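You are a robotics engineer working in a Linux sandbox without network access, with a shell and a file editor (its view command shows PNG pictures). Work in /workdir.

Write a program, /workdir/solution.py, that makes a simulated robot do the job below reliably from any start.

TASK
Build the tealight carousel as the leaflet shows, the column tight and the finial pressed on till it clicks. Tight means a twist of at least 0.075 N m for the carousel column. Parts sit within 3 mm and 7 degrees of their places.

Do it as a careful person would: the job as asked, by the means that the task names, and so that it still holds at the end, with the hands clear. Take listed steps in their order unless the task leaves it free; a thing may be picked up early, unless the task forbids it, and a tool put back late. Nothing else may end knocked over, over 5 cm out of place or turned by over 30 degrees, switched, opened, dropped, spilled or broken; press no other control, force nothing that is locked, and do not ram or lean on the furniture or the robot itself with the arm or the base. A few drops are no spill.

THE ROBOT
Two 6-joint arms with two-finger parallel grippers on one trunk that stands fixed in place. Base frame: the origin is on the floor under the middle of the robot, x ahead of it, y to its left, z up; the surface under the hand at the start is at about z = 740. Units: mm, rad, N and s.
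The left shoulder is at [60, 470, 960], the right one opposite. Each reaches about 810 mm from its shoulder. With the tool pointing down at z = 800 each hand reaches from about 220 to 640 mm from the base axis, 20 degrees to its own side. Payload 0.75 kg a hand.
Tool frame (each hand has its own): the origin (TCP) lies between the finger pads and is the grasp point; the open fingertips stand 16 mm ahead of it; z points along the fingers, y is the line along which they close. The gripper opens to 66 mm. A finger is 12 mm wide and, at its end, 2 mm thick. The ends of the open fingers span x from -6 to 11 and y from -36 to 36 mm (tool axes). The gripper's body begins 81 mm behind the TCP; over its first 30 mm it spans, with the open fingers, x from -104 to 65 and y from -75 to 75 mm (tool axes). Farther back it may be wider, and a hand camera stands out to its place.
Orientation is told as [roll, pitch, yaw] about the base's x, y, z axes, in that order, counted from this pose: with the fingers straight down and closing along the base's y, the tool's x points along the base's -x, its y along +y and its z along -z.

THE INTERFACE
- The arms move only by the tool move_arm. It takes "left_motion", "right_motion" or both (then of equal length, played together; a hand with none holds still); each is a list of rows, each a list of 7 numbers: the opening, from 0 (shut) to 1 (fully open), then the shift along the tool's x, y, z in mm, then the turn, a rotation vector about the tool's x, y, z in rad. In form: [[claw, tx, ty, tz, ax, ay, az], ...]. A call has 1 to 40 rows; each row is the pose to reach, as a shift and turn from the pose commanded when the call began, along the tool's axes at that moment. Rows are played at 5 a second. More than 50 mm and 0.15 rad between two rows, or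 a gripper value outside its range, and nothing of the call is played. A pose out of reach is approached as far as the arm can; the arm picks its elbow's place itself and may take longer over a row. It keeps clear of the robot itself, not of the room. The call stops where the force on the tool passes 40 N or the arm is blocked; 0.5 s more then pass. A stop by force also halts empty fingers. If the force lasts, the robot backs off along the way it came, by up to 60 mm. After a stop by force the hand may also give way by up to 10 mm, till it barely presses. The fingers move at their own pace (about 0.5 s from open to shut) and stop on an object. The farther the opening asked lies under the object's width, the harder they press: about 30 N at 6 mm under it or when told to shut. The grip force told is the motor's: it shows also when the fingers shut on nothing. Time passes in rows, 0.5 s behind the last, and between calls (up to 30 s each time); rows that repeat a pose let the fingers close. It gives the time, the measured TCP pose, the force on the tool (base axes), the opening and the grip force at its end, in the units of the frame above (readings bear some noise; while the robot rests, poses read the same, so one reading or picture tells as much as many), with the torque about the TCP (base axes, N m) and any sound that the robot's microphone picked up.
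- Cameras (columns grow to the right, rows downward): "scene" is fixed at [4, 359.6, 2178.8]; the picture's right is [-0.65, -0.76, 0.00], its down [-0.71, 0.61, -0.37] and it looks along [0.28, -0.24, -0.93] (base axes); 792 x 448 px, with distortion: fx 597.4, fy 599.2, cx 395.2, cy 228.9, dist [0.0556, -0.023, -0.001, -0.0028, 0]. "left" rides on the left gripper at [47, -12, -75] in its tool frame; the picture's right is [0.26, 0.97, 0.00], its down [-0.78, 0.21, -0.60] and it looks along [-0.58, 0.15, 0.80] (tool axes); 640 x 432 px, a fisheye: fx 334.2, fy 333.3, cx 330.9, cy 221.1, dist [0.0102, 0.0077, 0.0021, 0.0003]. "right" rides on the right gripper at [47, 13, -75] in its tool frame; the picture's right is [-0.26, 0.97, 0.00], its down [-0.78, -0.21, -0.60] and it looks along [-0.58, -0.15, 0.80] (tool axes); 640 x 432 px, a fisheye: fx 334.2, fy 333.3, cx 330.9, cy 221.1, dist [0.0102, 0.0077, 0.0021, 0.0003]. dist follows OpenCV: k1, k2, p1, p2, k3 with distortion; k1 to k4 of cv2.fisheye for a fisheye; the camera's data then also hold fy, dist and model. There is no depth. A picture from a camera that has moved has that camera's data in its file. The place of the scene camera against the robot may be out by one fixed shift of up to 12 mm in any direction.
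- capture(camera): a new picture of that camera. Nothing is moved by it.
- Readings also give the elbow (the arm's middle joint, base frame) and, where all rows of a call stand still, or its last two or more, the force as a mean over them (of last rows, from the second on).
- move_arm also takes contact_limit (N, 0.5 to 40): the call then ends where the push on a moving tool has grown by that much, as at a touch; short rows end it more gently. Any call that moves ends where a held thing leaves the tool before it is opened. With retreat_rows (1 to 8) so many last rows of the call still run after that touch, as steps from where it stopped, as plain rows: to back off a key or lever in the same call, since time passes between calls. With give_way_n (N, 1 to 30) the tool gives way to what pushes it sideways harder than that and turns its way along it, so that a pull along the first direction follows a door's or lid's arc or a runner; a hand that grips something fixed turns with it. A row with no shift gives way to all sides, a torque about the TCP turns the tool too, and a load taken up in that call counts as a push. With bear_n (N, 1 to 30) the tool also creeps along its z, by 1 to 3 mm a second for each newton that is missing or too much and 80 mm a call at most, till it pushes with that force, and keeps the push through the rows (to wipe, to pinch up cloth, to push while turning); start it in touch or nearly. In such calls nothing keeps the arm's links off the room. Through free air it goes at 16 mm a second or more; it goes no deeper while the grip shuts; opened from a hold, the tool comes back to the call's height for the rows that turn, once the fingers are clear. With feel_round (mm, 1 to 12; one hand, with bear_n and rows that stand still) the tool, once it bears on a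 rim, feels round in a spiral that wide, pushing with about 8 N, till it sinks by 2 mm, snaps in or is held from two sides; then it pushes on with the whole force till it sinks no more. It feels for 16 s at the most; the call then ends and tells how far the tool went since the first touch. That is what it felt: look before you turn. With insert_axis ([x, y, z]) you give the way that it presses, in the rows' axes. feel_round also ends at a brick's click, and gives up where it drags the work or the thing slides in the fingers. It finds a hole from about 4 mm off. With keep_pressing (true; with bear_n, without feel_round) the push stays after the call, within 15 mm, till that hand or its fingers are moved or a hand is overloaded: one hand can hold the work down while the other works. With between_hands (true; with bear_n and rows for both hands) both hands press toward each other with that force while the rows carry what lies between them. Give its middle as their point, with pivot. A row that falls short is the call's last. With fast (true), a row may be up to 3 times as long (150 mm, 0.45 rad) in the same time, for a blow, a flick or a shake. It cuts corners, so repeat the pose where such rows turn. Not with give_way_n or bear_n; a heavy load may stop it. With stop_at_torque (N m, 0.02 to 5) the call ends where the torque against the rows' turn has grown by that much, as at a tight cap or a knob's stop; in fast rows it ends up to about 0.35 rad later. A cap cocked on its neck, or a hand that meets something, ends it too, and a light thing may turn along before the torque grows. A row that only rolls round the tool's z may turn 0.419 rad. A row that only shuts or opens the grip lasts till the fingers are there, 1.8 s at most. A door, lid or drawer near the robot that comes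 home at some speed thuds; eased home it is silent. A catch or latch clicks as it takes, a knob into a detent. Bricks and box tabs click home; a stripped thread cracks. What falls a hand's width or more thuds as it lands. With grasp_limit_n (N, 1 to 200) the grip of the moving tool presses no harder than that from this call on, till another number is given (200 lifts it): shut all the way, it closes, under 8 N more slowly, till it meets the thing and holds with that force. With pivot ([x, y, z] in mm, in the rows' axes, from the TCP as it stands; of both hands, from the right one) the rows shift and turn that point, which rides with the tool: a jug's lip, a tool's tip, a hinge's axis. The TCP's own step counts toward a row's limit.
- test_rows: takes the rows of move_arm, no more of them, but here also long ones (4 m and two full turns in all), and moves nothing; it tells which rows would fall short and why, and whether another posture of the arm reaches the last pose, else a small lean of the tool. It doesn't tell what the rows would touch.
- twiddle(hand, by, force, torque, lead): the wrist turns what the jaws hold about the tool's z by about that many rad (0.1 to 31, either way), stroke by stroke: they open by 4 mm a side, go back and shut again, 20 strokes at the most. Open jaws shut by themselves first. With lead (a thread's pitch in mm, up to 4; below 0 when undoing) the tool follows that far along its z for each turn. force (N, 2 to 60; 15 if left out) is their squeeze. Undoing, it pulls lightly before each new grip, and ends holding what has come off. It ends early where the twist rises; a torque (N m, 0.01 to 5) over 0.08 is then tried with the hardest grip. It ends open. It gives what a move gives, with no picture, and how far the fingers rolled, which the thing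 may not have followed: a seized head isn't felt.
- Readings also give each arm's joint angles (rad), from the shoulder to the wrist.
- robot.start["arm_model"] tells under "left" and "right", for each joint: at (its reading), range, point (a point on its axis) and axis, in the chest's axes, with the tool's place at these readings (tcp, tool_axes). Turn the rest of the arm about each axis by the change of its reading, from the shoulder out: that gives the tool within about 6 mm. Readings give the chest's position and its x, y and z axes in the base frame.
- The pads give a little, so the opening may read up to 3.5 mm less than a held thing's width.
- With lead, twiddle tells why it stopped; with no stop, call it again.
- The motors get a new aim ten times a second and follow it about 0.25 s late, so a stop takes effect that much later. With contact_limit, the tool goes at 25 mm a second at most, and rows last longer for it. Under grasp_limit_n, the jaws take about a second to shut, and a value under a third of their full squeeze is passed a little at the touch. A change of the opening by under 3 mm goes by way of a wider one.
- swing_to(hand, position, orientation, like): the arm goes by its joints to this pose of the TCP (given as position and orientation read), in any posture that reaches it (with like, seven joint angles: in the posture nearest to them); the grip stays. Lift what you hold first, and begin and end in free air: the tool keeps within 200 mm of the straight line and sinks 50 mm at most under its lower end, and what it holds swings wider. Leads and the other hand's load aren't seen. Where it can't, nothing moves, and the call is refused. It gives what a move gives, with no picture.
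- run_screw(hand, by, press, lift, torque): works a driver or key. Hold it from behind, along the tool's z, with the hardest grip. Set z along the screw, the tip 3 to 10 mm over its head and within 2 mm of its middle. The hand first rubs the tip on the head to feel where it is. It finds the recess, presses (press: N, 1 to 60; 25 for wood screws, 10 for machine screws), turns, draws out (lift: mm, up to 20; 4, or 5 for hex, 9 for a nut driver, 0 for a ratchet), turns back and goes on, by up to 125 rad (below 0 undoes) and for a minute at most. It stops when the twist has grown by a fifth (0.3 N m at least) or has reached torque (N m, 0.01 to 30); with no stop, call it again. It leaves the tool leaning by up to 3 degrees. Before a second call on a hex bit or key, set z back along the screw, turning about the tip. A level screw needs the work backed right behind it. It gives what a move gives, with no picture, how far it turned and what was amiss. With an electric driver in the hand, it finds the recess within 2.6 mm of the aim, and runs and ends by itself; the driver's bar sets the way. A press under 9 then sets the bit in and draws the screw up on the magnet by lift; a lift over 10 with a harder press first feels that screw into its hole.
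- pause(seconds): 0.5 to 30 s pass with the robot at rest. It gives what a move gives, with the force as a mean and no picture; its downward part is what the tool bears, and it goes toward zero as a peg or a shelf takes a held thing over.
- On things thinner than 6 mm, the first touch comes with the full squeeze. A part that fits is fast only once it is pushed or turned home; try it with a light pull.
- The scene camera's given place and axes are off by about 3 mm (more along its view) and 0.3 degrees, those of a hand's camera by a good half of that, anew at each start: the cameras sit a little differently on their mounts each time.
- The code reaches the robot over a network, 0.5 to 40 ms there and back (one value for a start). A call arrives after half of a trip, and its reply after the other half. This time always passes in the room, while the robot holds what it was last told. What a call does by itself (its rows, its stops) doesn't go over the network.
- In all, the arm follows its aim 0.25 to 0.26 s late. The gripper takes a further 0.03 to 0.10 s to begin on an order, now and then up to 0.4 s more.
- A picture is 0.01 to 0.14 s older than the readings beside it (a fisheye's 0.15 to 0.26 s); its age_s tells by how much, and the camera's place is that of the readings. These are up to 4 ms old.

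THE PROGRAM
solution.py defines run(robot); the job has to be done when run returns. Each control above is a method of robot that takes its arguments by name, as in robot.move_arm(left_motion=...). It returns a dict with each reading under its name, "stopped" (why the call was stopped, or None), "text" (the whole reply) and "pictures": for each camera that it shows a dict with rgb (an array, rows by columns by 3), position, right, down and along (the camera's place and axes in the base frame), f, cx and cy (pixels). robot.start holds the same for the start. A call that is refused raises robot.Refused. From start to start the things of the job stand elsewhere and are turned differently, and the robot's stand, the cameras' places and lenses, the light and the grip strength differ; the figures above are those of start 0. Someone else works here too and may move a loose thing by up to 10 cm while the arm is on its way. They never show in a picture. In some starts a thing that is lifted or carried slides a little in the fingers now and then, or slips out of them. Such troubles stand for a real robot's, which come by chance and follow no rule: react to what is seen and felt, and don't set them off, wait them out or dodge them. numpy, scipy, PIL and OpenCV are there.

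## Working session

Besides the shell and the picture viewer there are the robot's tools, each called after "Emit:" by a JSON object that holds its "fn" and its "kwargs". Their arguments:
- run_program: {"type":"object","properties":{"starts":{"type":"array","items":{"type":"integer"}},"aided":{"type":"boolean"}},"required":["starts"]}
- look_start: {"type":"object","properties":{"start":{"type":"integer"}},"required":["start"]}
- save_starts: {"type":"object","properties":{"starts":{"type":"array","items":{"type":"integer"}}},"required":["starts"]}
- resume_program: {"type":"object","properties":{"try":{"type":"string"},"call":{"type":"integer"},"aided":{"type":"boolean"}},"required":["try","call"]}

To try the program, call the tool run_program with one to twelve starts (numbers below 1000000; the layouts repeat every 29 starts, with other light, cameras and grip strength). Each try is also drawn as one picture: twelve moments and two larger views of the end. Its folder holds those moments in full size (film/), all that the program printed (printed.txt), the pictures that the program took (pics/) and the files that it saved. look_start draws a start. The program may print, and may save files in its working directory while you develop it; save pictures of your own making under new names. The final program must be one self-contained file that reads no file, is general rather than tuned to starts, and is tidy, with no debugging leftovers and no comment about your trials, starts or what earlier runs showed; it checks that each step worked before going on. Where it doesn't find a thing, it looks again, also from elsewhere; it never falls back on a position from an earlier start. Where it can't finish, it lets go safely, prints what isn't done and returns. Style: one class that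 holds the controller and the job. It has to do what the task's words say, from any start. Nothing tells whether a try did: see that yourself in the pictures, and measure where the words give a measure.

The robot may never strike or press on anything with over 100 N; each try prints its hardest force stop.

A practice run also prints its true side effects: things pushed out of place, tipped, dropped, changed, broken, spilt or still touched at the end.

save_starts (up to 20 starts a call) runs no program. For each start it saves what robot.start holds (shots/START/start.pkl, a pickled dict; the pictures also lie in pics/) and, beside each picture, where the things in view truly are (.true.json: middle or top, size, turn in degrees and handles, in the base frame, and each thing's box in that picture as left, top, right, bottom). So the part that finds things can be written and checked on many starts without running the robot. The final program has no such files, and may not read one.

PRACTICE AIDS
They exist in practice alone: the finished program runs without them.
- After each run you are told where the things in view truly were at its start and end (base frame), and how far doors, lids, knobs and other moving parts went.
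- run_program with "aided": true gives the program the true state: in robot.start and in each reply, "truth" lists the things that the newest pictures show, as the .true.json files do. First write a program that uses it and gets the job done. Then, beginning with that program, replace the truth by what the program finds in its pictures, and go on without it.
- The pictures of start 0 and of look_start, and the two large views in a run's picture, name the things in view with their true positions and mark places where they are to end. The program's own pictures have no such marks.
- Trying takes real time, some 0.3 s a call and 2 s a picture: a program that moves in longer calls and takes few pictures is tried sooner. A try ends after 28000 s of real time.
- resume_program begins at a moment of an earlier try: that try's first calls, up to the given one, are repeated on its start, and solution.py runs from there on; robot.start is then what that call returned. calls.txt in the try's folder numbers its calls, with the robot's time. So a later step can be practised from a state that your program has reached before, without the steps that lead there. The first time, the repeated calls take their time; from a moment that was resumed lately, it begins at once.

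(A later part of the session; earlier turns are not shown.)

```bash
cd /workdir; cut -c1-200 runs/018*/log.txt
```

```text
223/276s PICK column right lean 0 w14 cost 2.0 open 28 [399.  -4. 774.] roll 0 
227/289s   see column  [-1.934  0.472 -0.     0.     0.     0.035] t0.54 a0.85 s0.36 n191 [o0]
232/293s    settle False 4 2.9 1.0 turn [-0.469  0.138  0.105]
235/297s    settle True 3 0.4 0.1 turn [-0.582  0.385  0.04 ]
235/297s   at [-0.196 -0.208  0.335  0.582 -0.385 -0.04 ]
236/298s MARK m7 round
237/299s shut 12.3 [-2.1 -0.3 99.6]
238/302s   q6 -1.31 lag 7.2 0.09 [3.5 6.9 0.9] [-2.8  0.2 99.4]
239/305s   q6 -0.02 lag 12.1 0.12 [2.  3.3 0.5] [-1.6  1.  99.2]
240/308s   q6 1.28 lag 8.6 0.11 [-3.2 -2.   0.6] [-1.3  0.3 99. ]
241/310s   q6 2.58 lag 9.1 0.09 [4.  4.3 0.6] [-2.  -0.8 98.8]
246/320s   (off grid) 
246/320s   see base  [-1.915 -1.038  0.    -0.    -0.    -5.773] t0.80 a0.78 s0.89 n103 [o1]
246/320s   see column NO [ 1.071 -0.612 -0.471  0.122  0.314  5.103] t0.18 a0.61 s0.06 n189 [o2]
246/320s column z 773.6990679767549
246/320s MARK m8 stroke
247/322s shut 12.3 [-0.1 -0.  99.7]
248/324s   q6 -1.31 lag 10.1 0.09 [2.6 2.4 0.9] [-0.2  0.6 99.5]
249/327s   q6 -0.02 lag 15.7 0.1 [ 2.9  4.1 -0.2] [ 0.7  1.3 99.3]
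250/329s   q6 1.29 lag 13.6 0.09 [-3.5 -4.  -0.1] [ 0.9  0.7 99.2]
251/332s   q6 2.59 lag 14.3 0.11 [ 1.9  3.6 -0.5] [-0.2  0.  98.9]
256/342s   (off grid) 440.3473661766931
256/342s   see base  [-0.138  0.648  0.    -0.    -0.    -2.474] t0.87 a0.90 s0.92 n88 [o3]
256/342s   see column NO [ 1.813 -0.741 -1.221  0.09   0.238 -6.325] t0.29 a0.82 s0.11 n192 [o4]
256/342s column z 773.6992366650895
256/342s MARK m9 stroke
257/344s shut 12.5 [  0.2  -0.7 101.3]
258/347s   q6 -1.31 lag 6.7 0.09 [1.6 1.8 2.8] [  0.1  -0.5 100.6]
259/350s   q6 -0.01 lag 10.1 0.1 [-0.7  0.6  0.8] [  0.4   0.6 100.6]
260/352s   q6 1.29 lag 8.6 0.12 [4.6 5.7 1. ] [  0.7   0.9 100.4]
261/355s   q6 2.59 lag 12.7 0.06 [-2.7 -3.3  0.1] [ -0.2  -0.4 100.3]
266/365s   (off grid) 602.4777829353847
266/365s   see base  [-1.382 -0.808  0.    -0.    -0.    -1.236] t0.88 a0.90 s0.95 n90 [o5]
266/365s   see column NO [ 2.191 -0.783 -1.111  0.176 -0.009  5.784] t0.19 a0.77 s0.05 n187 [o6]
266/365s column z 773.6995037282022
266/365s MARK m10 stroke
267/367s shut 12.5 [  2.6   1.2 101.7]
268/370s   q6 -1.31 lag 10.9 0.12 [2.9 1.4 1.9] [  2.2  -0.1 101.4]
269/373s   q6 -0.01 lag 14.5 0.11 [4.5 5.1 1.5] [  1.8   2.1 101.2]
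270/376s   q6 1.28 lag 15.5 0.17 [3.  3.  1.1] [  1.4   2.2 101. ]
271/379s   q6 2.59 lag 14.4 0.19 [-1.5 -2.4 -0.2] [  1.7   0.9 101.1]
276/389s   (off grid) 692.6655395734846
276/389s   see base  [ 1.398 -4.232  0.     0.     0.     2.757] t0.66 a0.64 s0.74 n91 [o7]
276/389s   see column NO [ 2.179 -0.459 -0.534  0.162 -0.321  2.827] t0.05 a0.73 s0.00 n170 [o8]
276/389s column z 773.699545509522
276/389s MARK m11 stroke
277/390s shut 11.9 [  1.9   5.  102.4]
   !! 278 move_arm {'stopped': 'stopped in row 5 (right hand): the torque grew by the amount asked; the commanded pose is now the measured one', 'stopped in row 5 (right hand)': 'the torque grew by th
278/393s   q6 -2.16 lag 0.0 -0.17 [-5.4 -7.4 -0.5] [  2.1   3.9 102.6]
281/396s   (surprise 366) [-0.04  -1.957 -0.245  0.051  0.016 -1.703]
281/396s   see base  [-3.325  4.402  0.     0.     0.     9.082] t0.75 a0.77 s0.80 n93 [o9]
281/396s   see column NO [ 1.662 -0.604 -1.699  0.07  -0.018 -6.362] t0.00 a0.71 s0.00 n194 [o10]
281/396s column z 773.6996106867437
281/396s MARK m12 stroke
```

```bash
cd /workdir && ls && wc -l src/*.py && cat build.sh && cat ed.py && cat exp.py && cat solution.py
```

```text
__pycache__
an1.py
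an10.py
an2.py
an3.py
an4.py
an5.py
an6.py
an7.py
an7b.py
an8.py
an9.py
build.sh
cal.pkl
dev.py
ed.py
exp.py
grid.py
kin.py
mont.py
om.py
pics
plot.py
runs
shots
shp.py
sol.py
solution.py
src
start0
t1.py
t2.py
t3.py
t4.py
t5.py
t6.py
t7.py
v
views0.pkl
vp.pkl
vw.py
  322 src/a_head.py
  167 src/b1_shapes.py
   56 src/b2_parts.py
   30 src/b3_sight.py
  174 src/b3x_colour.py
  143 src/b4_reach.py
  227 src/c_ctrl.py
  219 src/cf_find.py
  244 src/d_plan.py
  152 src/e_hand.py
  130 src/f_job.py
 1864 total
cd /workdir; cat $(LC_ALL=C ls src/*.py) > sol.py
def sub(f,a,b,n=1):
    f='/workdir/src/'+f; s=open(f).read(); assert a in s,(f,a); open(f,'w').write(s.replace(a,b,n))
def cut(f,a,b,new):
    """replace from a up to (not including) b; b None = to the end"""
    f='/workdir/src/'+f; s=open(f).read(); i=s.index(a); j=len(s) if b is None else s.index(b,i+1); open(f,'w').write(s[:i]+new+s[j:])
import sys; sys.path.insert(0,'.')
import importlib.util,shutil,os,pickle,time,traceback
shutil.copy('/workdir/sol.py','sol.py')
import sol
from sol import *
sys.path.append('/workdir')
from kin import dump_views
import vw
np.set_printoptions(precision=1,suppress=True,linewidth=170)
D=np.array([1,1,1,57.3,57.3,57.3])
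class Count:
    def __init__(s,robot,n=0): s.r=robot; s.n=n; s.start=robot.start; s.Refused=robot.Refused; s.log=None
    def __getattr__(s,name):
        def f(**k):
            s.n+=1; r=getattr(s.r,name)(**k)
            x={a:b for a,b in r.items() if b and not isinstance(b,list) and not a.startswith(('left','right','time','text','chest','pictures','truth'))}
            if name not in('move_arm','capture','swing_to') or k.get('bear_n'): x['text']=' | '.join(l for l in r['text'].split('\n') if not l.startswith(('left_','right_','chest','time')))
            if x: print('   !!',s.n,name,x,file=s.log,flush=True)
            return r
        return f
class Exp(CarouselBuilder):
    n=0; nm=0
    def __init__(s,robot):
        s.open(robot,0); super().__init__(s.robot)
    def open(s,robot,n): s.log=open('log.txt','w'); s.robot=Count(robot,n); s.robot.log=s.log; s.kept=[]
    def say(s,*a): print('%d/%.0fs'%(s.robot.n,s.reply['time_s']),*a,file=s.log,flush=True)
    def shot(s,v,tag,*pairs,P=None,half=45):
        im,pr=vw.aimed(v,carry(v.tool,[8,0,22]) if P is None else P,half,360)
        for k,(sh,p) in enumerate(pairs):
            for u in pr(carry(p,sh.points[visible_edges(v,sh,p,[q for q in pairs if q[0] is not sh])])): cv2.circle(im,(int(u[0]*16),int(u[1]*16)),10,[(0,0,255),(255,0,0),(0,255,0)][k%3],-1,cv2.LINE_AA,4)
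        cv2.putText(im,'%d %s'%(s.n,tag),(3,14),0,.5,(255,255,0)); cv2.imwrite('o%03d.jpg'%s.n,im[:,:,::-1]); s.n+=1; return '[o%d]'%(s.n-1)
    def mark(s,name):
        s.say('MARK m%d'%s.nm,name); s.nm+=1
        pickle.dump(dict({k:v for k,v in vars(s).items() if k not in('robot','scene','reply','log','kept')},calls0=s.robot.n),open('m%d.pkl'%(s.nm-1),'wb'))
    @classmethod
    def load(c,robot,f):
        s=c.__new__(c); d=pickle.load(open('/workdir/runs/'+f+'.pkl','rb')); s.open(robot,d['calls0']); vars(s).update(d); s.n=0; s.take(robot.start); return s
    def look(s,h):
        v=super().look(h); s.last=None; v.call=s.robot.n
        if not v.on_grid: s.say('  (off grid)',getattr(v,'surprise',''))
        elif v.surprise>40: s.say('  (surprise %.0f)'%v.surprise,v.miss*D)
        dump_views([v],'v%04d.pkl'%s.robot.n,mat=s.mat,things=s.things,arms=s.arms); return v
    def survey(s,earlier=()):
        V=super().survey(earlier); s.say('survey',''.join('x' if v.on_grid else '.' for v in V))
        if not os.path.exists('survey.pkl'): dump_views(V,'survey.pkl',mat=s.mat,arms=None)
        return V
    def find(s,kind,views,centre=None,radius=None,fallen=False):
        r=super().find(kind,views,centre,radius,fallen)
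        if centre is not None or not r or r.trust<.6:
            s.say(' find',kind,len(views),r and '%.2f %s %s'%(r.trust,r.pose[:3,3].round(),Rotation.from_matrix(r.pose[:3,:3]).as_euler('xyz',True).round()),r and s.shot(s.views_of(views,r.pose[:3,3])[0],'find',(SHAPES[kind],r.pose),P=carry(r.pose,SHAPES[kind].middle),half=max(SHAPES[kind].radius*1.2,35)))
        return r
    def spy(s,f,*a):
        seen=[]; j=sol.judge
        def g(*a,**k): seen.append(j(*a,**k)); return seen[-1]
        sol.judge=g
        try: return f(*a),seen
        finally: sol.judge=j
    def confirm(s,t,v,*a):
        p=t.pose; ok,seen=s.spy(super().confirm,t,v,*a); r=max(seen,key=lambda r:r.trust); sh=SHAPES[t.kind]; held=s.arms[v.hand].load
        o=s.shot(v,t.kind,(sh,r.pose),*([(SHAPES[held.kind],v.tool@s.arms[v.hand].grip)] if held else []),P=None if held and t.kind!='base' else carry(r.pose,sh.middle),half=max(sh.radius*1.2,35) if not held or t.kind=='base' else 45)
        s.say('  see',t.kind,'' if ok else 'NO',difference(r.pose,p)*D,'t%.2f a%.2f s%.2f n%d'%(r.trust,r.agreement,r.share,r.count),o); return ok
    def confirm_load(s,h,v):
        a=s.arms[h]; g=a.grip; ok,seen=s.spy(super().confirm_load,h,v); r=max(seen,key=lambda r:r.trust)
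        s.say('  grip','' if ok else 'NO',difference(a.grip,g)*D,'t%.2f a%.2f s%.2f n%d w%.1f'%(r.trust,r.agreement,r.share,r.count,a.width),len(seen),s.shot(v,'held',(SHAPES[a.load.kind],v.tool@a.grip if ok else r.pose),half=60 if a.load.kind in('vane','column','deck') else 40)); return ok
    def close_in(s,p):
        s.say('PICK',p.thing.kind,p.hand,'lean %.0f w%.0f cost %.1f open %.0f'%(np.degrees(p.grasp.lean),p.grasp.width,p.cost,p.opening),p.thing.pose[:3,3].round(),'roll %.0f'%np.degrees(np.arctan2(p.thing.pose[2,1],p.thing.pose[2,2])),'relay' if getattr(p.use,'goals',None) is not None else '')
        super().close_in(p); s.say('  at',difference(s.tool(p.hand),p.thing.pose@p.held_at)*D)
    def settle(s,h,pose,point,axis,within=.5,tries=6):
        n=s.robot.n; r=super().settle(h,pose,point,axis,within,tries); al,sd=s.miss(h,pose,point,axis); s.say('   settle',r,s.robot.n-n,'%.1f %.1f'%(al,np.linalg.norm(sd)),'turn',(difference(pose,s.tool(h))*D)[3:]); return r
    def press_down(s,h,pose,point,entry,force):
        s.trace=[]; r=super().press_down(h,pose,point,entry,force); s.say('  pressed left %.1f'%r,' '.join(s.trace)); s.trace=None; return r
    def creep(s,h,pose,point,axis,ahead,**k):
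        r=super().creep(h,pose,point,axis,ahead,**k)
        if getattr(s,'trace',None) is not None: al,sd=s.miss(h,pose,point,axis); s.trace.append('%.1f(%.1f;%.0fN)'%(al,np.linalg.norm(sd),s.arms[h].force[2]))
        return r
    def persist(s,step,*a): s.mark(step.__name__+' '+' '.join(a)); return super().persist(step,*a)
    def recover(s): s.say('TROUBLE',sys.exc_info()[1]); return super().recover()
    def lay_down(s,h,*a): s.say(' lay down'); return super().lay_down(h,*a)
    def guard(s,f):
        try: f()
        except Exception: traceback.print_exc(file=s.log); print(traceback.format_exc().split('\n')[-2])
        print('end',s.robot.n,'%.0fs'%s.reply['time_s'],'cpu %.0f'%time.process_time(),{k:len(s.parts(k,True)) for k in KIT if s.parts(k,True)})
import sys; sys.path.append('/workdir')
from exp import *
np.set_printoptions(precision=3)
def run(robot):
    s=Exp.load(robot,'016_start0/m6')
    def f():
        column, base = s.parts('column')[0], s.parts('base')[0]; column.pose[2,3]+=3.7
        g=next(g for g in GRASPS['column'][0] if g.fits); h='right'; a=s.arms[h]
        P=s.picks(column,h,[Record(grasp=g,cost=0.)]); p=min(P,key=lambda p:abs(s.joints_for(h,column.pose@p.held_at)[5]+2.6)); p.opening=28
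        s.close_in(p); s.relax(h); s.mark('round')
        for k in range(7):
            s.set_claw(h,0); s.say('shut',a.width,(s.tool(h)[:3,3]-base.pose[:3,3]).round(1))
            for i in range(4):
                step=np.eye(6)[5]*1.3; ok=s.play(h,[a.aim+step*(j+1)/10 for j in range(10)],stop_at_torque=.15)
                s.say('  q6 %.2f lag %.1f'%(a.q[5],(a.aim[5]-a.q[5])*1000),s.reply[h+'_wrist_torque'][2],a.force,(s.tool(h)[:3,3]-base.pose[:3,3]).round(1))
                if not ok: break
            s.set_claw(h,28); s.play(h,[np.r_[a.aim[:5],-2.6]]); v=s.look(h); s.confirm(base,v,LEVEL*[1,1,1,1,1,3],(20,14,8,5,3,2)); s.confirm(column,v,np.array([1,1,3,.02,.02,.1])); s.say('column z',column.pose[2,3]); s.mark('stroke')
            if not ok: break
    s.guard(f)
```

```bash
cd /workdir && cat src/a_head.py src/b1_shapes.py
```

```text
"""Builds the tealight carousel of the leaflet.

All places are in mm in a frame that is parallel to the robot's base frame and
pinned to the cutting mat, whose printed grid tells each hand camera where it
truly is. Poses are 4 x 4 matrices.
"""
from types import SimpleNamespace as Record

import cv2
import numpy as np
from scipy.spatial import ConvexHull, cKDTree
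from scipy.spatial.transform import Rotation

cv2.setNumThreads(1)

# ------------------------------------------------------------------ the robot
HANDS = ('left', 'right')
SIDE = {'left': 1, 'right': -1}
OTHER = {'left': 'right', 'right': 'left'}
SHOULDER = {h: np.array([60.0, 470.0 * SIDE[h], 960.0]) for h in HANDS}
UPPER_ARM = np.array([60.0, 0.0, 300.0])
FOREARM = 300.0
HAND_LENGTH = 199.7
JOINT_LOW = np.array([-3.05, -1.81, 0.03, -3.05, -1.83, -3.05])
JOINT_HIGH = np.array([3.05, 1.22, 3.10, 3.05, 2.19, 3.05])
FULL_OPENING = 66.0
DOWN = np.diag([-1.0, 1.0, -1.0])
UP = np.array([0.0, 0.0, 1.0])
# How far a joint rests from its aim, in rad: a fixed part and a part per N m of weight.
SAG = np.array([[0, -1.2, -4.2, 0, 0.5, 0], [0, -2.67, -1.8, -14.8, -9.5, 0]]) / 1000
STICTION = np.array([[4.0, 0.5, 7.5, 1.8, 2.0, 5.5], [0, 1.75, 0, 0, 0, 0]]) / 1000
# Spread of the unknowns that take an arm's readings to its camera's true pose: joint
# zeros, joint play, bending, the shoulder's shift and tilt, the camera's shift and turn.
ARM_SPREAD = np.r_[.02, .015, .015, .06, .06, .07, [.0012] * 6, .0003, .002, .004, .004,
                   10, 10, 4, .008, .008, [1.0] * 3, [.004] * 3]
PLAY = slice(6, 12)

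# ------------------------------------------------------------------- the room
TABLE_Z = 740.0
MAT_Z = 748.0
MAT_HALF = np.array([174.0, 390.0])
GRID = 20.0


class Trouble(Exception):
    """A step that did not work."""


# ------------------------------------------------------------------- geometry
def unit(v):
    v = np.asarray(v, float)
    return v / (np.linalg.norm(v, axis=-1, keepdims=True) + 1e-12)


def rot_x(a):
    c, s = np.cos(a), np.sin(a)
    return np.array([[1, 0, 0], [0, c, -s], [0, s, c]])


def rot_y(a):
    c, s = np.cos(a), np.sin(a)
    return np.array([[c, 0, s], [0, 1, 0], [-s, 0, c]])


def rot_z(a):
    c, s = np.cos(a), np.sin(a)
    return np.array([[c, -s, 0], [s, c, 0], [0, 0, 1]])


def turn_by(vector):
    return cv2.Rodrigues(np.asarray(vector, float))[0]


def turn_of(matrix):
    return Rotation.from_matrix(matrix).as_rotvec()


def frame(rotation=np.eye(3), place=(0, 0, 0)):
    pose = np.eye(4)
    pose[:3, :3], pose[:3, 3] = rotation, place
    return pose


def shift(x=0.0, y=0.0, z=0.0):
    return frame(place=(x, y, z))


def inverse(pose):
    return frame(pose[:3, :3].T, -pose[:3, :3].T @ pose[:3, 3])


def carry(pose, points):
    return np.asarray(points, float) @ pose[:3, :3].T + pose[:3, 3]


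def difference(pose, origin):
    """The shift and turn, in the axes of the room, that take origin to pose."""
    return np.r_[pose[:3, 3] - origin[:3, 3], turn_of(pose[:3, :3] @ origin[:3, :3].T)]


def nudged(pose, step):
    return frame(turn_by(step[3:]) @ pose[:3, :3], pose[:3, 3] + step[:3])


def is_level(pose):
    return pose[2, 2] > .99999


def wrap(value, period=2 * np.pi):
    return (value + period / 2) % period - period / 2


def axes_from(right, down, along):
    u, _, vt = np.linalg.svd(np.array([right, down, along], float).T)
    return u @ vt


MOUNT = {h: frame(axes_from([.256 * s, .9667, 0], [-.7762, .2056 * s, -.5962],
                            [-.5763, .1527 * s, .8028]), [47.1, -12.55 * s, -75.7 + .5 * s])
         for h, s in SIDE.items()}


def arm_chain(hand, q):
    """The tool's pose, and a point on each joint's axis and that axis, at joint angles q."""
    waist = rot_z(q[0])
    upper = waist @ rot_y(q[1])
    fore = upper @ rot_y(q[2])
    rolled = fore @ rot_z(q[3])
    tool = rolled @ rot_y(q[4]) @ rot_z(q[5])
    shoulder = SHOULDER[hand]
    elbow = shoulder + upper @ UPPER_ARM
    wrist = elbow + fore[:, 2] * FOREARM
    return (frame(tool, wrist + tool[:, 2] * HAND_LENGTH),
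            np.array([shoulder, shoulder, elbow, elbow, wrist, wrist]),
            np.array([UP, upper[:, 1], fore[:, 1], fore[:, 2], rolled[:, 1], tool[:, 2]]))


def arm_pose(hand, q):
    return arm_chain(hand, q)[0]


def arm_joints(hand, pose, near=None):
    """Joint angles for a tool pose, None out of reach; the wrist is bent as in near."""
    wrist = pose[:3, 3] - pose[:3, 2] * HAND_LENGTH - SHOULDER[hand]
    upper, crank = np.linalg.norm(UPPER_ARM), np.arctan2(UPPER_ARM[0], UPPER_ARM[2])
    cosine = (wrist @ wrist - upper ** 2 - FOREARM ** 2) / (2 * upper * FOREARM)
    if abs(cosine) > 1:
        return None
    bend = np.arccos(cosine)
    waist = np.arctan2(wrist[1], wrist[0])
    lift = (np.arctan2(np.hypot(wrist[0], wrist[1]), wrist[2]) - crank
            - np.arctan2(FOREARM * np.sin(bend), upper + FOREARM * cosine))
    m = (rot_z(waist) @ rot_y(lift + bend + crank)).T @ pose[:3, :3]
    options = [np.array([waist, lift, bend + crank, np.arctan2(s * m[1, 2], s * m[0, 2]),
                         s * np.arccos(np.clip(m[2, 2], -1, 1)),
                         np.arctan2(s * m[2, 1], -s * m[2, 0])]) for s in (1, -1)]
    if near is None:
        return options[0]
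    best = min(options, key=lambda q: abs(wrap(q[3] - near[3])))
    return near + wrap(best - near)


def weight_torques(hand, q):
    """Roughly what the arm's own weight asks of each joint, in N m."""
    tool, points, axes = arm_chain(hand, q)
    centres = np.array([(points[0] + points[2]) / 2, (points[2] + points[4]) / 2,
                        points[4] + 80 * tool[:3, 2]])
    mass = np.array([[.8, .6, .9]] * 2 + [[0, .6, .9]] * 2 + [[0, 0, .9], [0, 0, 0]])
    lever = mass @ centres - mass.sum(1)[:, None] * points
    return (lever[:, 0] * axes[:, 1] - lever[:, 1] * axes[:, 0]) * 9.81e-3


def camera_pose(hand, q, errors):
    """Where a hand's camera truly is at the joint readings q, given the arm's errors."""
    bent = q + errors[:6] + errors[PLAY]
    bent[1:5] += errors[12:16] * weight_torques(hand, q)[1:5]
    pose = arm_pose(hand, bent) @ shift(*errors[21:24]) @ MOUNT[hand]
    tilt = turn_by([errors[19], errors[20], 0])
    return frame(tilt @ pose[:3, :3] @ turn_by(errors[24:27]),
                 SHOULDER[hand] + errors[16:19] + tilt @ (pose[:3, 3] - SHOULDER[hand]))


# -------------------------------------------------------------------- cameras
def project(view, points):
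    """Pixels of points of the room."""
    return through_lens(view, (np.asarray(points, float) - view.pose[:3, 3]) @ view.pose[:3, :3])


def through_lens(view, local):
    """Pixels of points given in the camera's axes."""
    x, y, z, k = local[..., 0], local[..., 1], local[..., 2], view.dist.tolist()
    if view.fisheye:
        radius = np.hypot(x, y) + 1e-9
        angle = np.arctan2(radius, z)
        square = angle * angle
        scale = angle * (1 + square * (k[0] + square * (k[1] + square * (k[2] + square * k[3]))))
        flat = np.stack([x, y], -1) * (scale / radius)[..., None]
    else:
        x, y = x / z, y / z
        square = x * x + y * y
        scale = 1 + square * (k[0] + square * (k[1] + square * k[4]))
        flat = np.stack([x * scale + 2 * k[2] * x * y + k[3] * (square + 2 * x * x),
                         y * scale + 2 * k[3] * x * y + k[2] * (square + 2 * y * y)], -1)
    return flat * view.focal.astype(flat.dtype) + view.centre.astype(flat.dtype)


def camera_rays(view, pixels):
    """Unit rays through pixels, in the camera's axes."""
    flat, k = (np.asarray(pixels, float) - view.centre) / view.focal, view.dist
    if not view.fisheye:
        flat = cv2.undistortPoints(flat.reshape(-1, 1, 2), np.eye(3), k).reshape(flat.shape)
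        return unit(np.concatenate([flat, np.ones_like(flat[..., :1])], -1))
    angle = seen = np.linalg.norm(flat, axis=-1, keepdims=True) + 1e-9
    for _ in range(4):
        square = angle * angle
        angle = seen / (1 + square * (k[0] + square * (k[1] + square * (k[2] + square * k[3]))))
    return np.concatenate([flat * np.sin(angle) / seen, np.cos(angle)], -1)


def on_level(view, pixels, z):
    """Where the rays through pixels meet the height z."""
    rays = camera_rays(view, pixels) @ view.pose[:3, :3].T
    return view.pose[:3, 3] + rays * (z - view.pose[2, 3]) / np.minimum(rays[..., 2:], -1e-3)


def make_view(picture):
    return Record(rgb=picture['rgb'], screens=[],
                  dist=np.array(picture['dist'], float),
                  fisheye=picture['model'] == 'fisheye',
                  focal=np.array([picture['f'], picture['fy']]),
                  centre=np.array([picture['cx'], picture['cy']]),
                  pose=frame(axes_from(picture['right'], picture['down'], picture['along']),
                             picture['position']))


def mat_pixels(rgb):
    red, green, blue = cv2.split(cv2.GaussianBlur(rgb.astype(np.float32), (0, 0), 1.0))
    return ((green > red * 1.12 + 2) & (blue > red * 1.1 + 1) & (green > blue * .85)
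            & (blue > green * .8) & (green > 25))


def grid_points(view):
    """Pixels on the mat's printed lines, with each line's normal and strength."""
    mask = cv2.morphologyEx(mat_pixels(view.rgb).astype(np.uint8), cv2.MORPH_CLOSE, np.ones((3, 3)))
    mask = cv2.erode(mask, np.ones((9, 9))) > 0
    if mask.sum() < 2000:
        return np.zeros((0, 2)), np.zeros((0, 2)), np.zeros(0)
    light = cv2.GaussianBlur(np.log(view.rgb.sum(2, dtype=np.float32) + 20), (0, 0), 1.3)
    dx, dy = cv2.Sobel(light, -1, 1, 0, ksize=1) / 2, cv2.Sobel(light, -1, 0, 1, ksize=1) / 2
    xx, yy = cv2.Sobel(light, -1, 2, 0, ksize=1), cv2.Sobel(light, -1, 0, 2, ksize=1)
    xy = cv2.Sobel(dx, -1, 0, 1, ksize=1) / 2
    ridge = np.maximum(np.hypot((xx - yy) / 2, xy) - (xx + yy) / 2, 0)
    angle = .5 * np.arctan2(cv2.GaussianBlur(-2 * xy * ridge, (0, 0), 1.5),
                            cv2.GaussianBlur((yy - xx) * ridge, (0, 0), 1.5))
    nx, ny = np.cos(angle), np.sin(angle)
    curve = xx * nx * nx + 2 * xy * nx * ny + yy * ny * ny
    offset = -(dx * nx + dy * ny) / np.minimum(curve, -1e-6)
    noise = np.median(np.abs(xx + yy)[mask]) + 1e-5
    keep = (mask & (curve < -max(2 * noise, .002))
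            & (np.abs(offset * nx) <= .5) & (np.abs(offset * ny) <= .5))
    rows, columns = np.nonzero(keep)
    normals = np.c_[nx[keep], ny[keep]]
    return np.c_[columns, rows] + normals * offset[keep][:, None], normals, -curve[keep] / noise


def pose_from_grid(view, mat, rough):
    """The camera's pose by the mat's grid, in the cell nearest to view.pose, with its
    covariance; None where too little of the grid shows. rough: view.pose may be far off."""
    pixels, normals, strength = grid_points(view)
    if len(pixels) < 250:
        return None
    rays = camera_rays(view, pixels)
    planes = unit(np.cross(rays, camera_rays(view, pixels + normals[:, ::-1] * [-1, 1])))
    rotation, place = view.pose[:3, :3], view.pose[:3, 3].copy()
    for scale in (.15, .12, .08, .05, .04, .03, .03) if rough else ():
        normal = planes @ rotation.T
        line = np.eye(3)[np.abs(normal[:, :2]).argmin(1)]
        miss, slope = (normal * line).sum(1), np.cross(normal, line)
        weighted = slope.T * np.minimum(strength, 8) / (1 + (miss / scale) ** 2) ** 2
        rotation = turn_by(-np.linalg.solve(weighted @ slope + 5 * np.eye(3), weighted @ miss)) @ rotation
    normal = np.abs(planes @ rotation.T)[:, :2]
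    keep = (normal.min(1) < .2) & (rays @ rotation[2] < -.3)
    if keep.sum() < 250:
        return None
    rays, across = rays[keep], normal[keep].argmax(1)
    index = np.arange(len(rays))
    ray = rays @ rotation.T
    heights = place[2] - MAT_Z + (np.arange(-20, 20, .5) if rough else np.arange(-3, 3.1, .5))
    waves = np.exp(2j * np.pi / GRID * np.outer(heights, ray[index, across] / -ray[:, 2]))
    sums = waves @ (np.eye(2)[across] * (np.minimum(strength[keep], 8) * ray[:, 2] ** 2)[:, None])
    best = np.abs(sums).sum(1).argmax()
    place += np.r_[wrap(mat - np.angle(sums[best]) * GRID / (2 * np.pi) - place[:2], GRID),
                   MAT_Z + heights[best] - place[2]]
    for scale in (6, 4, 3, 2, 1.5, 1, .7, .7):
        ray = rays @ rotation.T
        reach = ray * ((MAT_Z - place[2]) / ray[:, 2:])
        gradient = np.eye(3)[across]
        gradient[:, 2] = -ray[index, across] / ray[:, 2]
        per_mm = view.focal[0] / np.linalg.norm(reach, axis=1) / np.linalg.norm(gradient, axis=1)
        miss = wrap((place + reach)[index, across] - mat[across], GRID) * per_mm
        slope = np.c_[gradient, np.cross(reach, gradient)] * per_mm[:, None]
        weighted = slope.T / (1 + (miss / scale) ** 2) ** 2
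        information = weighted @ slope + np.diag([1e-3] * 3 + [10] * 3)
        step = -np.linalg.solve(information, weighted @ miss)
        place, rotation = place + step[:3], turn_by(step[3:]) @ rotation
    if np.mean(np.abs(miss) < .7) < .7:
        return None
    place[:2] = view.pose[:2, 3] + wrap(place[:2] - view.pose[:2, 3], GRID)
    return frame(rotation, place), np.linalg.inv(information)


def cell_from_outline(view, mat):
    """The whole cells by which view.pose has to move for the mat's outline to fit the picture."""
    teal = cv2.erode(mat_pixels(view.rgb).astype(np.uint8), np.ones((3, 3)))[::3, ::3] > 0
    rgb = view.rgb[::3, ::3].astype(float)
    white = (rgb.min(2) > 1.3 * np.median(rgb[teal][:, 1])) & (rgb.min(2) > .8 * rgb.max(2))
    inner, outer = (on_level(view, np.argwhere(m)[:, ::-1] * 3, MAT_Z)[:, :2] - mat
                    for m in (teal, white))
    steps = GRID * np.array([(i, j) for i in range(-2, 3) for j in range(-2, 3)])
    wrong = [(np.abs(inner + s) > MAT_HALF).any(1).sum() + (np.abs(outer + s) < MAT_HALF).all(1).sum()
             + .5 * np.linalg.norm(s) for s in steps]
    return steps[np.argmin(wrong)]


# --------------------------------------------------------------------- shapes
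TONES = np.array([[.233, 1, .35], [.233, -1, .35], [.233, 0, -.7]])


def ring(radius, z, sides, phase=0.0, centre=(0, 0)):
    angles = phase + np.arange(sides) * 2 * np.pi / sides
    return np.c_[centre[0] + radius * np.cos(angles), centre[1] + radius * np.sin(angles), np.full(sides, z)]


def lathe(profile, sides=24, phase=0.0, centre=(0, 0)):
    """The corners of a turned body, from pairs of radius and height."""
    return np.vstack([ring(r, z, sides, phase, centre) for r, z in profile])


def box(xs, ys, zs):
    return np.array([(x, y, z) for x in xs for y in ys for z in zs], float)


def make_shape(solids, rims=(), spacing=2.0):
    """A thing made of convex solids, each its corners and its colour, and of the rims of
    holes in its upper faces. Holds points along its edges and over its skin."""
    planes, edges, skin = [], [], []
    for number, (corners, colour) in enumerate(solids):
        hull = ConvexHull(corners)
        planes.append(np.unique(hull.equations.round(5), axis=0))
        for face, neighbours in enumerate(hull.neighbors):
            a, b, c = corners[hull.simplices[face]]
            normal = hull.equations[face, :3]
            for other in neighbours[neighbours > face]:
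                if normal @ hull.equations[other, :3] < .9999:
                    ends = corners[np.intersect1d(hull.simplices[face], hull.simplices[other])]
                    edges.append((*ends, normal, hull.equations[other, :3], number))
            skin.append((a, b, c, normal, [number, colour, np.linalg.norm(np.cross(b - a, c - a)) / 2]))
    for rim in rims:
        edges += [(a, b, UP, UP, -1) for a, b in zip(rim, np.roll(rim, -1, 0))]
    start, end, first, second, owner = map(np.array, zip(*edges))
    counts = np.maximum(np.round(np.linalg.norm(end - start, axis=1) / spacing), 1).astype(int)
    edge = np.repeat(np.arange(len(counts)), counts)
    share = np.concatenate([(np.arange(n) + .5) / n for n in counts])[:, None]
    shape = Record(planes=planes, corners=np.vstack([c for c, _ in solids]),
                   points=start[edge] + (end - start)[edge] * share, along=unit(end - start)[edge],
                   first=first[edge], second=second[edge], owner=owner[edge])
    shape.sharp = ((shape.first * shape.second).sum(1) < .6) | (shape.owner < 0)
    a, b, c, normal, facts = map(np.array, zip(*skin))
    area = np.cumsum(facts[:, 2])
    count = int(min(area[-1] / 4, 1500))
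    face = np.searchsorted(area, (np.arange(count) + .5) * area[-1] / count)
    u, v = (np.arange(count)[:, None] * [.7548777, .5698403] % 1).T[:, :, None]
    u, v = np.where(u + v > 1, 1 - u, u), np.where(u + v > 1, 1 - v, v)
    points = a[face] + (b - a)[face] * u + (c - a)[face] * v
    outside = depth_inside(shape, points + .2 * normal[face]) < 0
    shape.skin, shape.normals = points[outside], normal[face][outside]
    shape.colours, shape.patch = facts[face, 1][outside].astype(int), area[-1] / count
    shape.hull = np.vstack([shape.points[shape.sharp], shape.skin[::2]])
    shape.middle = (shape.corners.min(0) + shape.corners.max(0)) / 2
    shape.radius = np.linalg.norm(shape.corners - shape.middle, axis=1).max()
    return shape


def depth_inside(shape, points):
    """How deep points, in the shape's own frame, lie in it; below 0 outside."""
    return -np.min([(p[:, :3] @ points.T + p[:, 3:]).max(0) for p in shape.planes], axis=0)


def hidden_by(shape, eye, points, margin=-.15):
    """Which points the shape, grown by margin, hides from the eye (all in its own frame)."""
    hidden = np.zeros(len(points), bool)
    for planes in shape.planes:
        at_eye = planes[:, :3] @ eye[:, None] + planes[:, 3:] - margin
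        rate = planes[:, :3] @ (points - eye).T
        crossing = -at_eye / np.where(np.abs(rate) < 1e-9, 1e-9, rate)
        hidden |= np.where(rate < 0, crossing, 0).max(0, initial=0) < np.where(rate >= 0, crossing, 1).min(0, initial=1)
    return hidden


def in_sight(view, points, screens=()):
    """Which points of the room the view shows, given screens: pairs of shape and pose."""
    pixels = project(view, points)
    eye = view.pose[:3, 3]
    shown = ((pixels > 4) & (pixels < np.array(view.rgb.shape[1::-1]) - 5)).all(1)
    shown &= (points - eye) @ view.pose[:3, 2] > 5
    for shape, pose in list(screens) + view.screens:
        back = inverse(pose)
        centre = carry(pose, shape.middle) - eye
        rays = points - eye
        share = np.clip(rays @ centre / (rays * rays).sum(1), 0, 1)
        near = shown & (np.linalg.norm(rays * share[:, None] - centre, axis=1) < shape.radius + 2)
        if near.any():
            shown[near] = ~hidden_by(shape, carry(back, eye), carry(back, points[near]), .7)
    return shown


def visible_edges(view, shape, pose, screens=()):
    """Indices of the shape's edge points that the view shows as outline or crease."""
    eye = carry(inverse(pose), view.pose[:3, 3])
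    towards = eye - shape.points
    first, second = (towards * shape.first).sum(1) > 0, (towards * shape.second).sum(1) > 0
    index = np.flatnonzero((first != second) | (first & shape.sharp))
    lifted = shape.points[index] + .3 * unit(shape.first[index] + shape.second[index])
    index = index[~hidden_by(shape, eye, lifted)]
    return index[in_sight(view, carry(pose, shape.points[index]), screens)]


def sample(image, pixels):
    flat = pixels.reshape(-1, pixels.shape[-2], 2).astype(np.float32)
    values = cv2.remap(image, flat[..., 0], flat[..., 1], cv2.INTER_LINEAR, borderMode=cv2.BORDER_REPLICATE)
    return values.reshape(pixels.shape[:-1] + image.shape[2:])


def edge_frames(view, points, along):
    """The pixels of points on edges, the edges' normals in the picture, and by how many
    pixels an edge moves along its normal for each mm that its point moves."""
    pixels = project(view, points + np.vstack([np.zeros(3), .1 * np.eye(3)])[:, None])
    moves = (pixels[1:] - pixels[0]) * 10
    normal = unit(np.einsum('ank,na->nk', moves, along))[:, ::-1] * [-1, 1]
    return pixels[0], normal, np.einsum('ank,nk->na', moves, normal)


def match_edges(view, points, along, reach):
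    """Looks up to reach pixels to either side of model edges for edges in the picture. Gives
    how far off they lie, how clear they are, and how that offset grows as the points move."""
    pixels, normal, slope = edge_frames(view, points, along)
    tangent = normal[:, ::-1] * [1, -1]
    steps = np.arange(-reach - 2, reach + 2.1, .5)
    across = pixels[:, None] + normal[:, None] * steps[:, None]
    colour = sum(sample(view.rgb, across + tangent[:, None] * d) @ TONES for d in (-1.2, 0, 1.2)) / 3
    change = np.linalg.norm(colour[:, 6:] + colour[:, 5:-1] - colour[:, 1:-5] - colour[:, :-6], axis=2) / 2
    offsets, inner = steps[4:-4], change[:, 1:-1]
    peaks = (inner >= change[:, :-2]) & (inner > change[:, 2:])
    best = (peaks * np.minimum(inner, 1.5 * np.sqrt(10 * inner)) * np.exp(-(offsets / reach) ** 2)).argmax(1)
    rows = np.arange(len(points))
    before, at, after = (change[rows, best + i] for i in range(3))
    fine = np.clip(.5 * (before - after) / np.minimum(before - 2 * at + after, -1e-6), -.5, .5)
    clarity = peaks[rows, best] * np.clip((at - 3) / 12, 0, 1)
    return offsets[best] + .5 * fine, clarity, slope


def fit_edges(views, shape, pose, spread, reaches=(6, 4, 3, 2, 2), screens=(), hinge=None):
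    """Moves a pose till the shape's edges lie on those of the views. spread tells how far it may
    shift and turn in the frame hinge, or else in its own. Gives the pose, the share of the edges
    that were found, and the number that were looked for."""
    anchor = hinge = pose if hinge is None else hinge
    hinged, axes = inverse(hinge) @ pose, np.kron(np.eye(2), hinge[:3, :3])
    stiffness = axes @ np.diag(1 / np.square(spread)) @ axes.T
    agreement, total = 0.0, 0
    for reach in reaches:
        found = []
        for view in views:
            index = visible_edges(view, shape, pose, screens)
            if len(index):
                points = carry(pose, shape.points[index])
                offset, clarity, slope = match_edges(view, points, shape.along[index] @ pose[:3, :3].T, reach)
                found.append(np.c_[slope, np.cross(points - hinge[:3, 3], slope), offset, clarity])
        if not found:
            return pose, 0.0, 0
        found = np.vstack(found)
        slopes, offset, clarity = found[:, :6], found[:, 6], found[:, 7]
        drift, step = difference(hinge, anchor), np.zeros(6)
        for scale in (reach, reach / 2, reach / 3, reach / 3):
            weighted = slopes.T * clarity / (1 + ((offset - slopes @ step) / scale) ** 2) ** 2 * .5
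            step = np.linalg.solve(weighted @ slopes + stiffness, weighted @ offset - stiffness @ drift)
        hinge = nudged(hinge, step)
        pose, total = hinge @ hinged, len(offset)
        agreement = np.mean(np.minimum(2 * clarity, 1) * (np.abs(offset - slopes @ step) < 1))
    return pose, agreement, total
```

```bash
cd /workdir && cat src/b2_parts.py src/b3_sight.py
```

```text
# ---------------------------------------------------------- the kit and the hand
ANY, WOOD, PINK, RED, YELLOW, MINT, GREY, BRASS, TEAL, WHITE, GLARE = range(11)
BASE_TOP, RING_TOP, STUD_TOP = 22.0, 27.0, 33.0
RINGS = ring(64, BASE_TOP, 4, np.pi / 4)
DECK_HOLES = ring(27, 12, 3)
HUB_HOLES = ring(19, 20, 6)
FOOT_TOP, SHAFT_TOP, PIN_TOP = 42.0, 90.0, 120.0


def prism(across_flats, height, sides):
    radius = across_flats / 2 / np.cos(np.pi / sides)
    return lathe([(radius, 0), (radius, height)], sides, np.pi / sides)


def square_hole(centre, yaw, side):
    return ring(side / 2 ** .5, centre[2], 4, yaw + np.pi / 4, centre)


BLADE = carry(frame(rot_x(.49), [0, 0, 7]), [(x, side * y, z) for side in (-1, 1) for z in (-.7, .7)
                                             for x, y in ((28, 8), (74, 25), (82, 22), (86, 10))])
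SHAPES = {
    'base': make_shape(
        [(lathe([(90, 0), (90, 19), (87, BASE_TOP)], 48), WOOD), (lathe([(3.8, BASE_TOP), (3.8, 32.5)], 12), ANY)],
        [ring(21.8, RING_TOP, 32, 0, centre) for centre in RINGS], 3),
    'tealight': make_shape([(lathe([(18.9, 0), (18.9, 15.5)], 32), YELLOW)]),
    'column': make_shape([(prism(25, 41.3, 8), GREY), (lathe([(7, 41), (7, SHAFT_TOP)]), GREY),
                          (lathe([(2.45, SHAFT_TOP), (2.45, 118.6), (1.5, 119.6)], 12), ANY)]),
    'deck': make_shape([(prism(73.8, 12, 6), MINT), (lathe([(12.4, 12), (12.4, 26)]), MINT)],
                       [ring(3.5, 12, 12, 0, centre) for centre in DECK_HOLES] + [ring(7.6, 26, 16)]),
    'tulip': make_shape([(lathe([(2, 0), (2.95, 1), (2.95, 9)], 12), ANY), (lathe([(5.9, 9), (7.5, 20.8)]), RED),
                         (lathe([(1.7, 20.8), (1.7, 27)], 8), ANY),
                         (lathe([(6, 27), (7.5, 32), (5.2, 39)]), RED)], spacing=1.5),
    'hub': make_shape([(prism(53.9, 20, 6), WOOD)],
                      [square_hole(centre, k * np.pi / 3, 7.6) for k, centre in enumerate(HUB_HOLES)]
                      + [ring(4, 20, 16)]),
    'vane': make_shape([(box((-4.9, 41.8), (-3.35, 3.35), (0, 12.8)), WOOD),
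                        (np.vstack([box((-3.4, 3.4), (-3.35, 3.35), (-12.8, 0)),
                                    box((-2.6, 2.6), (-2.6, 2.6), (-13.9,))]), WOOD), (BLADE, PINK)]),
    'finial': make_shape([(lathe([(8.4, 0), (8.4, 21), (5.2, 25.7), (.8, 28.5)]), BRASS)], spacing=1.5),
    'vane rack': make_shape([(box((-10, 10), (-75, 75), (0, 18)), WOOD)]
                            + [(box((10, 41), (y - 3.5, y + 3.5), (0, 18)), WOOD) for y in (-60, 0, 60)], spacing=3),
    'tulip rack': make_shape([(box((-11, 11), (-64, 64), (0, 12)), WOOD)], spacing=3),
}

KIT = {'base': 1, 'tealight': 4, 'column': 1, 'deck': 1, 'tulip': 3, 'hub': 1, 'vane': 6, 'finial': 1}
RACKS = (('vane rack', -90, 255), ('vane rack', -90, -255), ('tulip rack', 115, -290))

# The finger on the tool's +y side, as it is when the hand is shut.
FINGER = np.vstack([box((-1.5, 9), (0, 2.3), (16,)), box((-23, 18), (3, 20), (-26,)),
                    box((-33, 28), (3, 33), (-48,)), box((-27, 20), (3, 33), (-72,))])
# The stretches of its outline that its own camera sees against the room.
FINGER_OUTLINE = np.array([[(-.95, .04, 16), (-15.6, 3.96, -26)], [(8.83, 2.34, 16), (17.4, 19.8, -26)],
                           [(-.95, .04, 16), (8.83, .04, 16)]])
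FINGERS = {side: make_shape([(FINGER * [1, side, 1], ANY)]) for side in (1, -1)}


# ---------------------------------------------------------------------- sight
def mount_from_fingers(views, hand):
    """Where a camera truly sits on its hand, by the outline of the dark fingers in its views."""
    share = ((np.arange(20) + .7) / 20.4)[:, None, None]
    stretch = FINGER_OUTLINE[:, 1] - FINGER_OUTLINE[:, 0]
    outline = (FINGER_OUTLINE[:, 0] + stretch * share).reshape(-1, 3)
    along = np.tile(unit(stretch), (len(share), 1))
    offset = np.zeros(3)
    for reach in (20, 15, 10, 6, 4, 3, 3):
        information, pull = np.eye(3) / 4, -offset / 4
        for view, side in ((view, side) for view in views for side in (1, -1)):
            camera = Record(**{**vars(view), 'pose': shift(*offset) @ MOUNT[hand]})
            points = (outline + [0, view.width / 2, 0]) * [1, side, 1]
            pixels, normal, slope = edge_frames(camera, points, along * [1, side, 1])
            inside = project(camera, [3, side * (view.width / 2 + 3), 5])
            outward = np.sign(((pixels - inside) * normal).sum(1))[:, None]
            steps = np.arange(-reach - 3, reach + 3.1, .5)
            light = 10 + sample(view.rgb.max(2).astype(np.float32),
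                                pixels[:, None] + (normal * outward)[:, None] * steps[:, None])
            start = (np.log(light[:, 6:-2] / light[:, 2:-6]) / np.sqrt(light[:, 2:-6])).argmax(1)
            rise = np.take_along_axis(light, start[:, None] + np.arange(9), 1)
            bright = np.clip((rise - rise[:, :1]) / (rise[:, 8:] - rise[:, :1] + 1e-3), 0, 1).sum(1)
            miss = steps[start + 8] - (bright - .5) / 2
            weighted = (-slope * outward).T * (np.clip(2 * np.log(rise[:, 8] / rise[:, 0]), 0, 1)
                                               / (1 + (2 * miss / reach) ** 2) ** 2)
            information, pull = information - weighted @ (slope * outward), pull + weighted @ miss
        offset = offset + np.linalg.solve(information, pull)
    return shift(*offset) @ MOUNT[hand]
```

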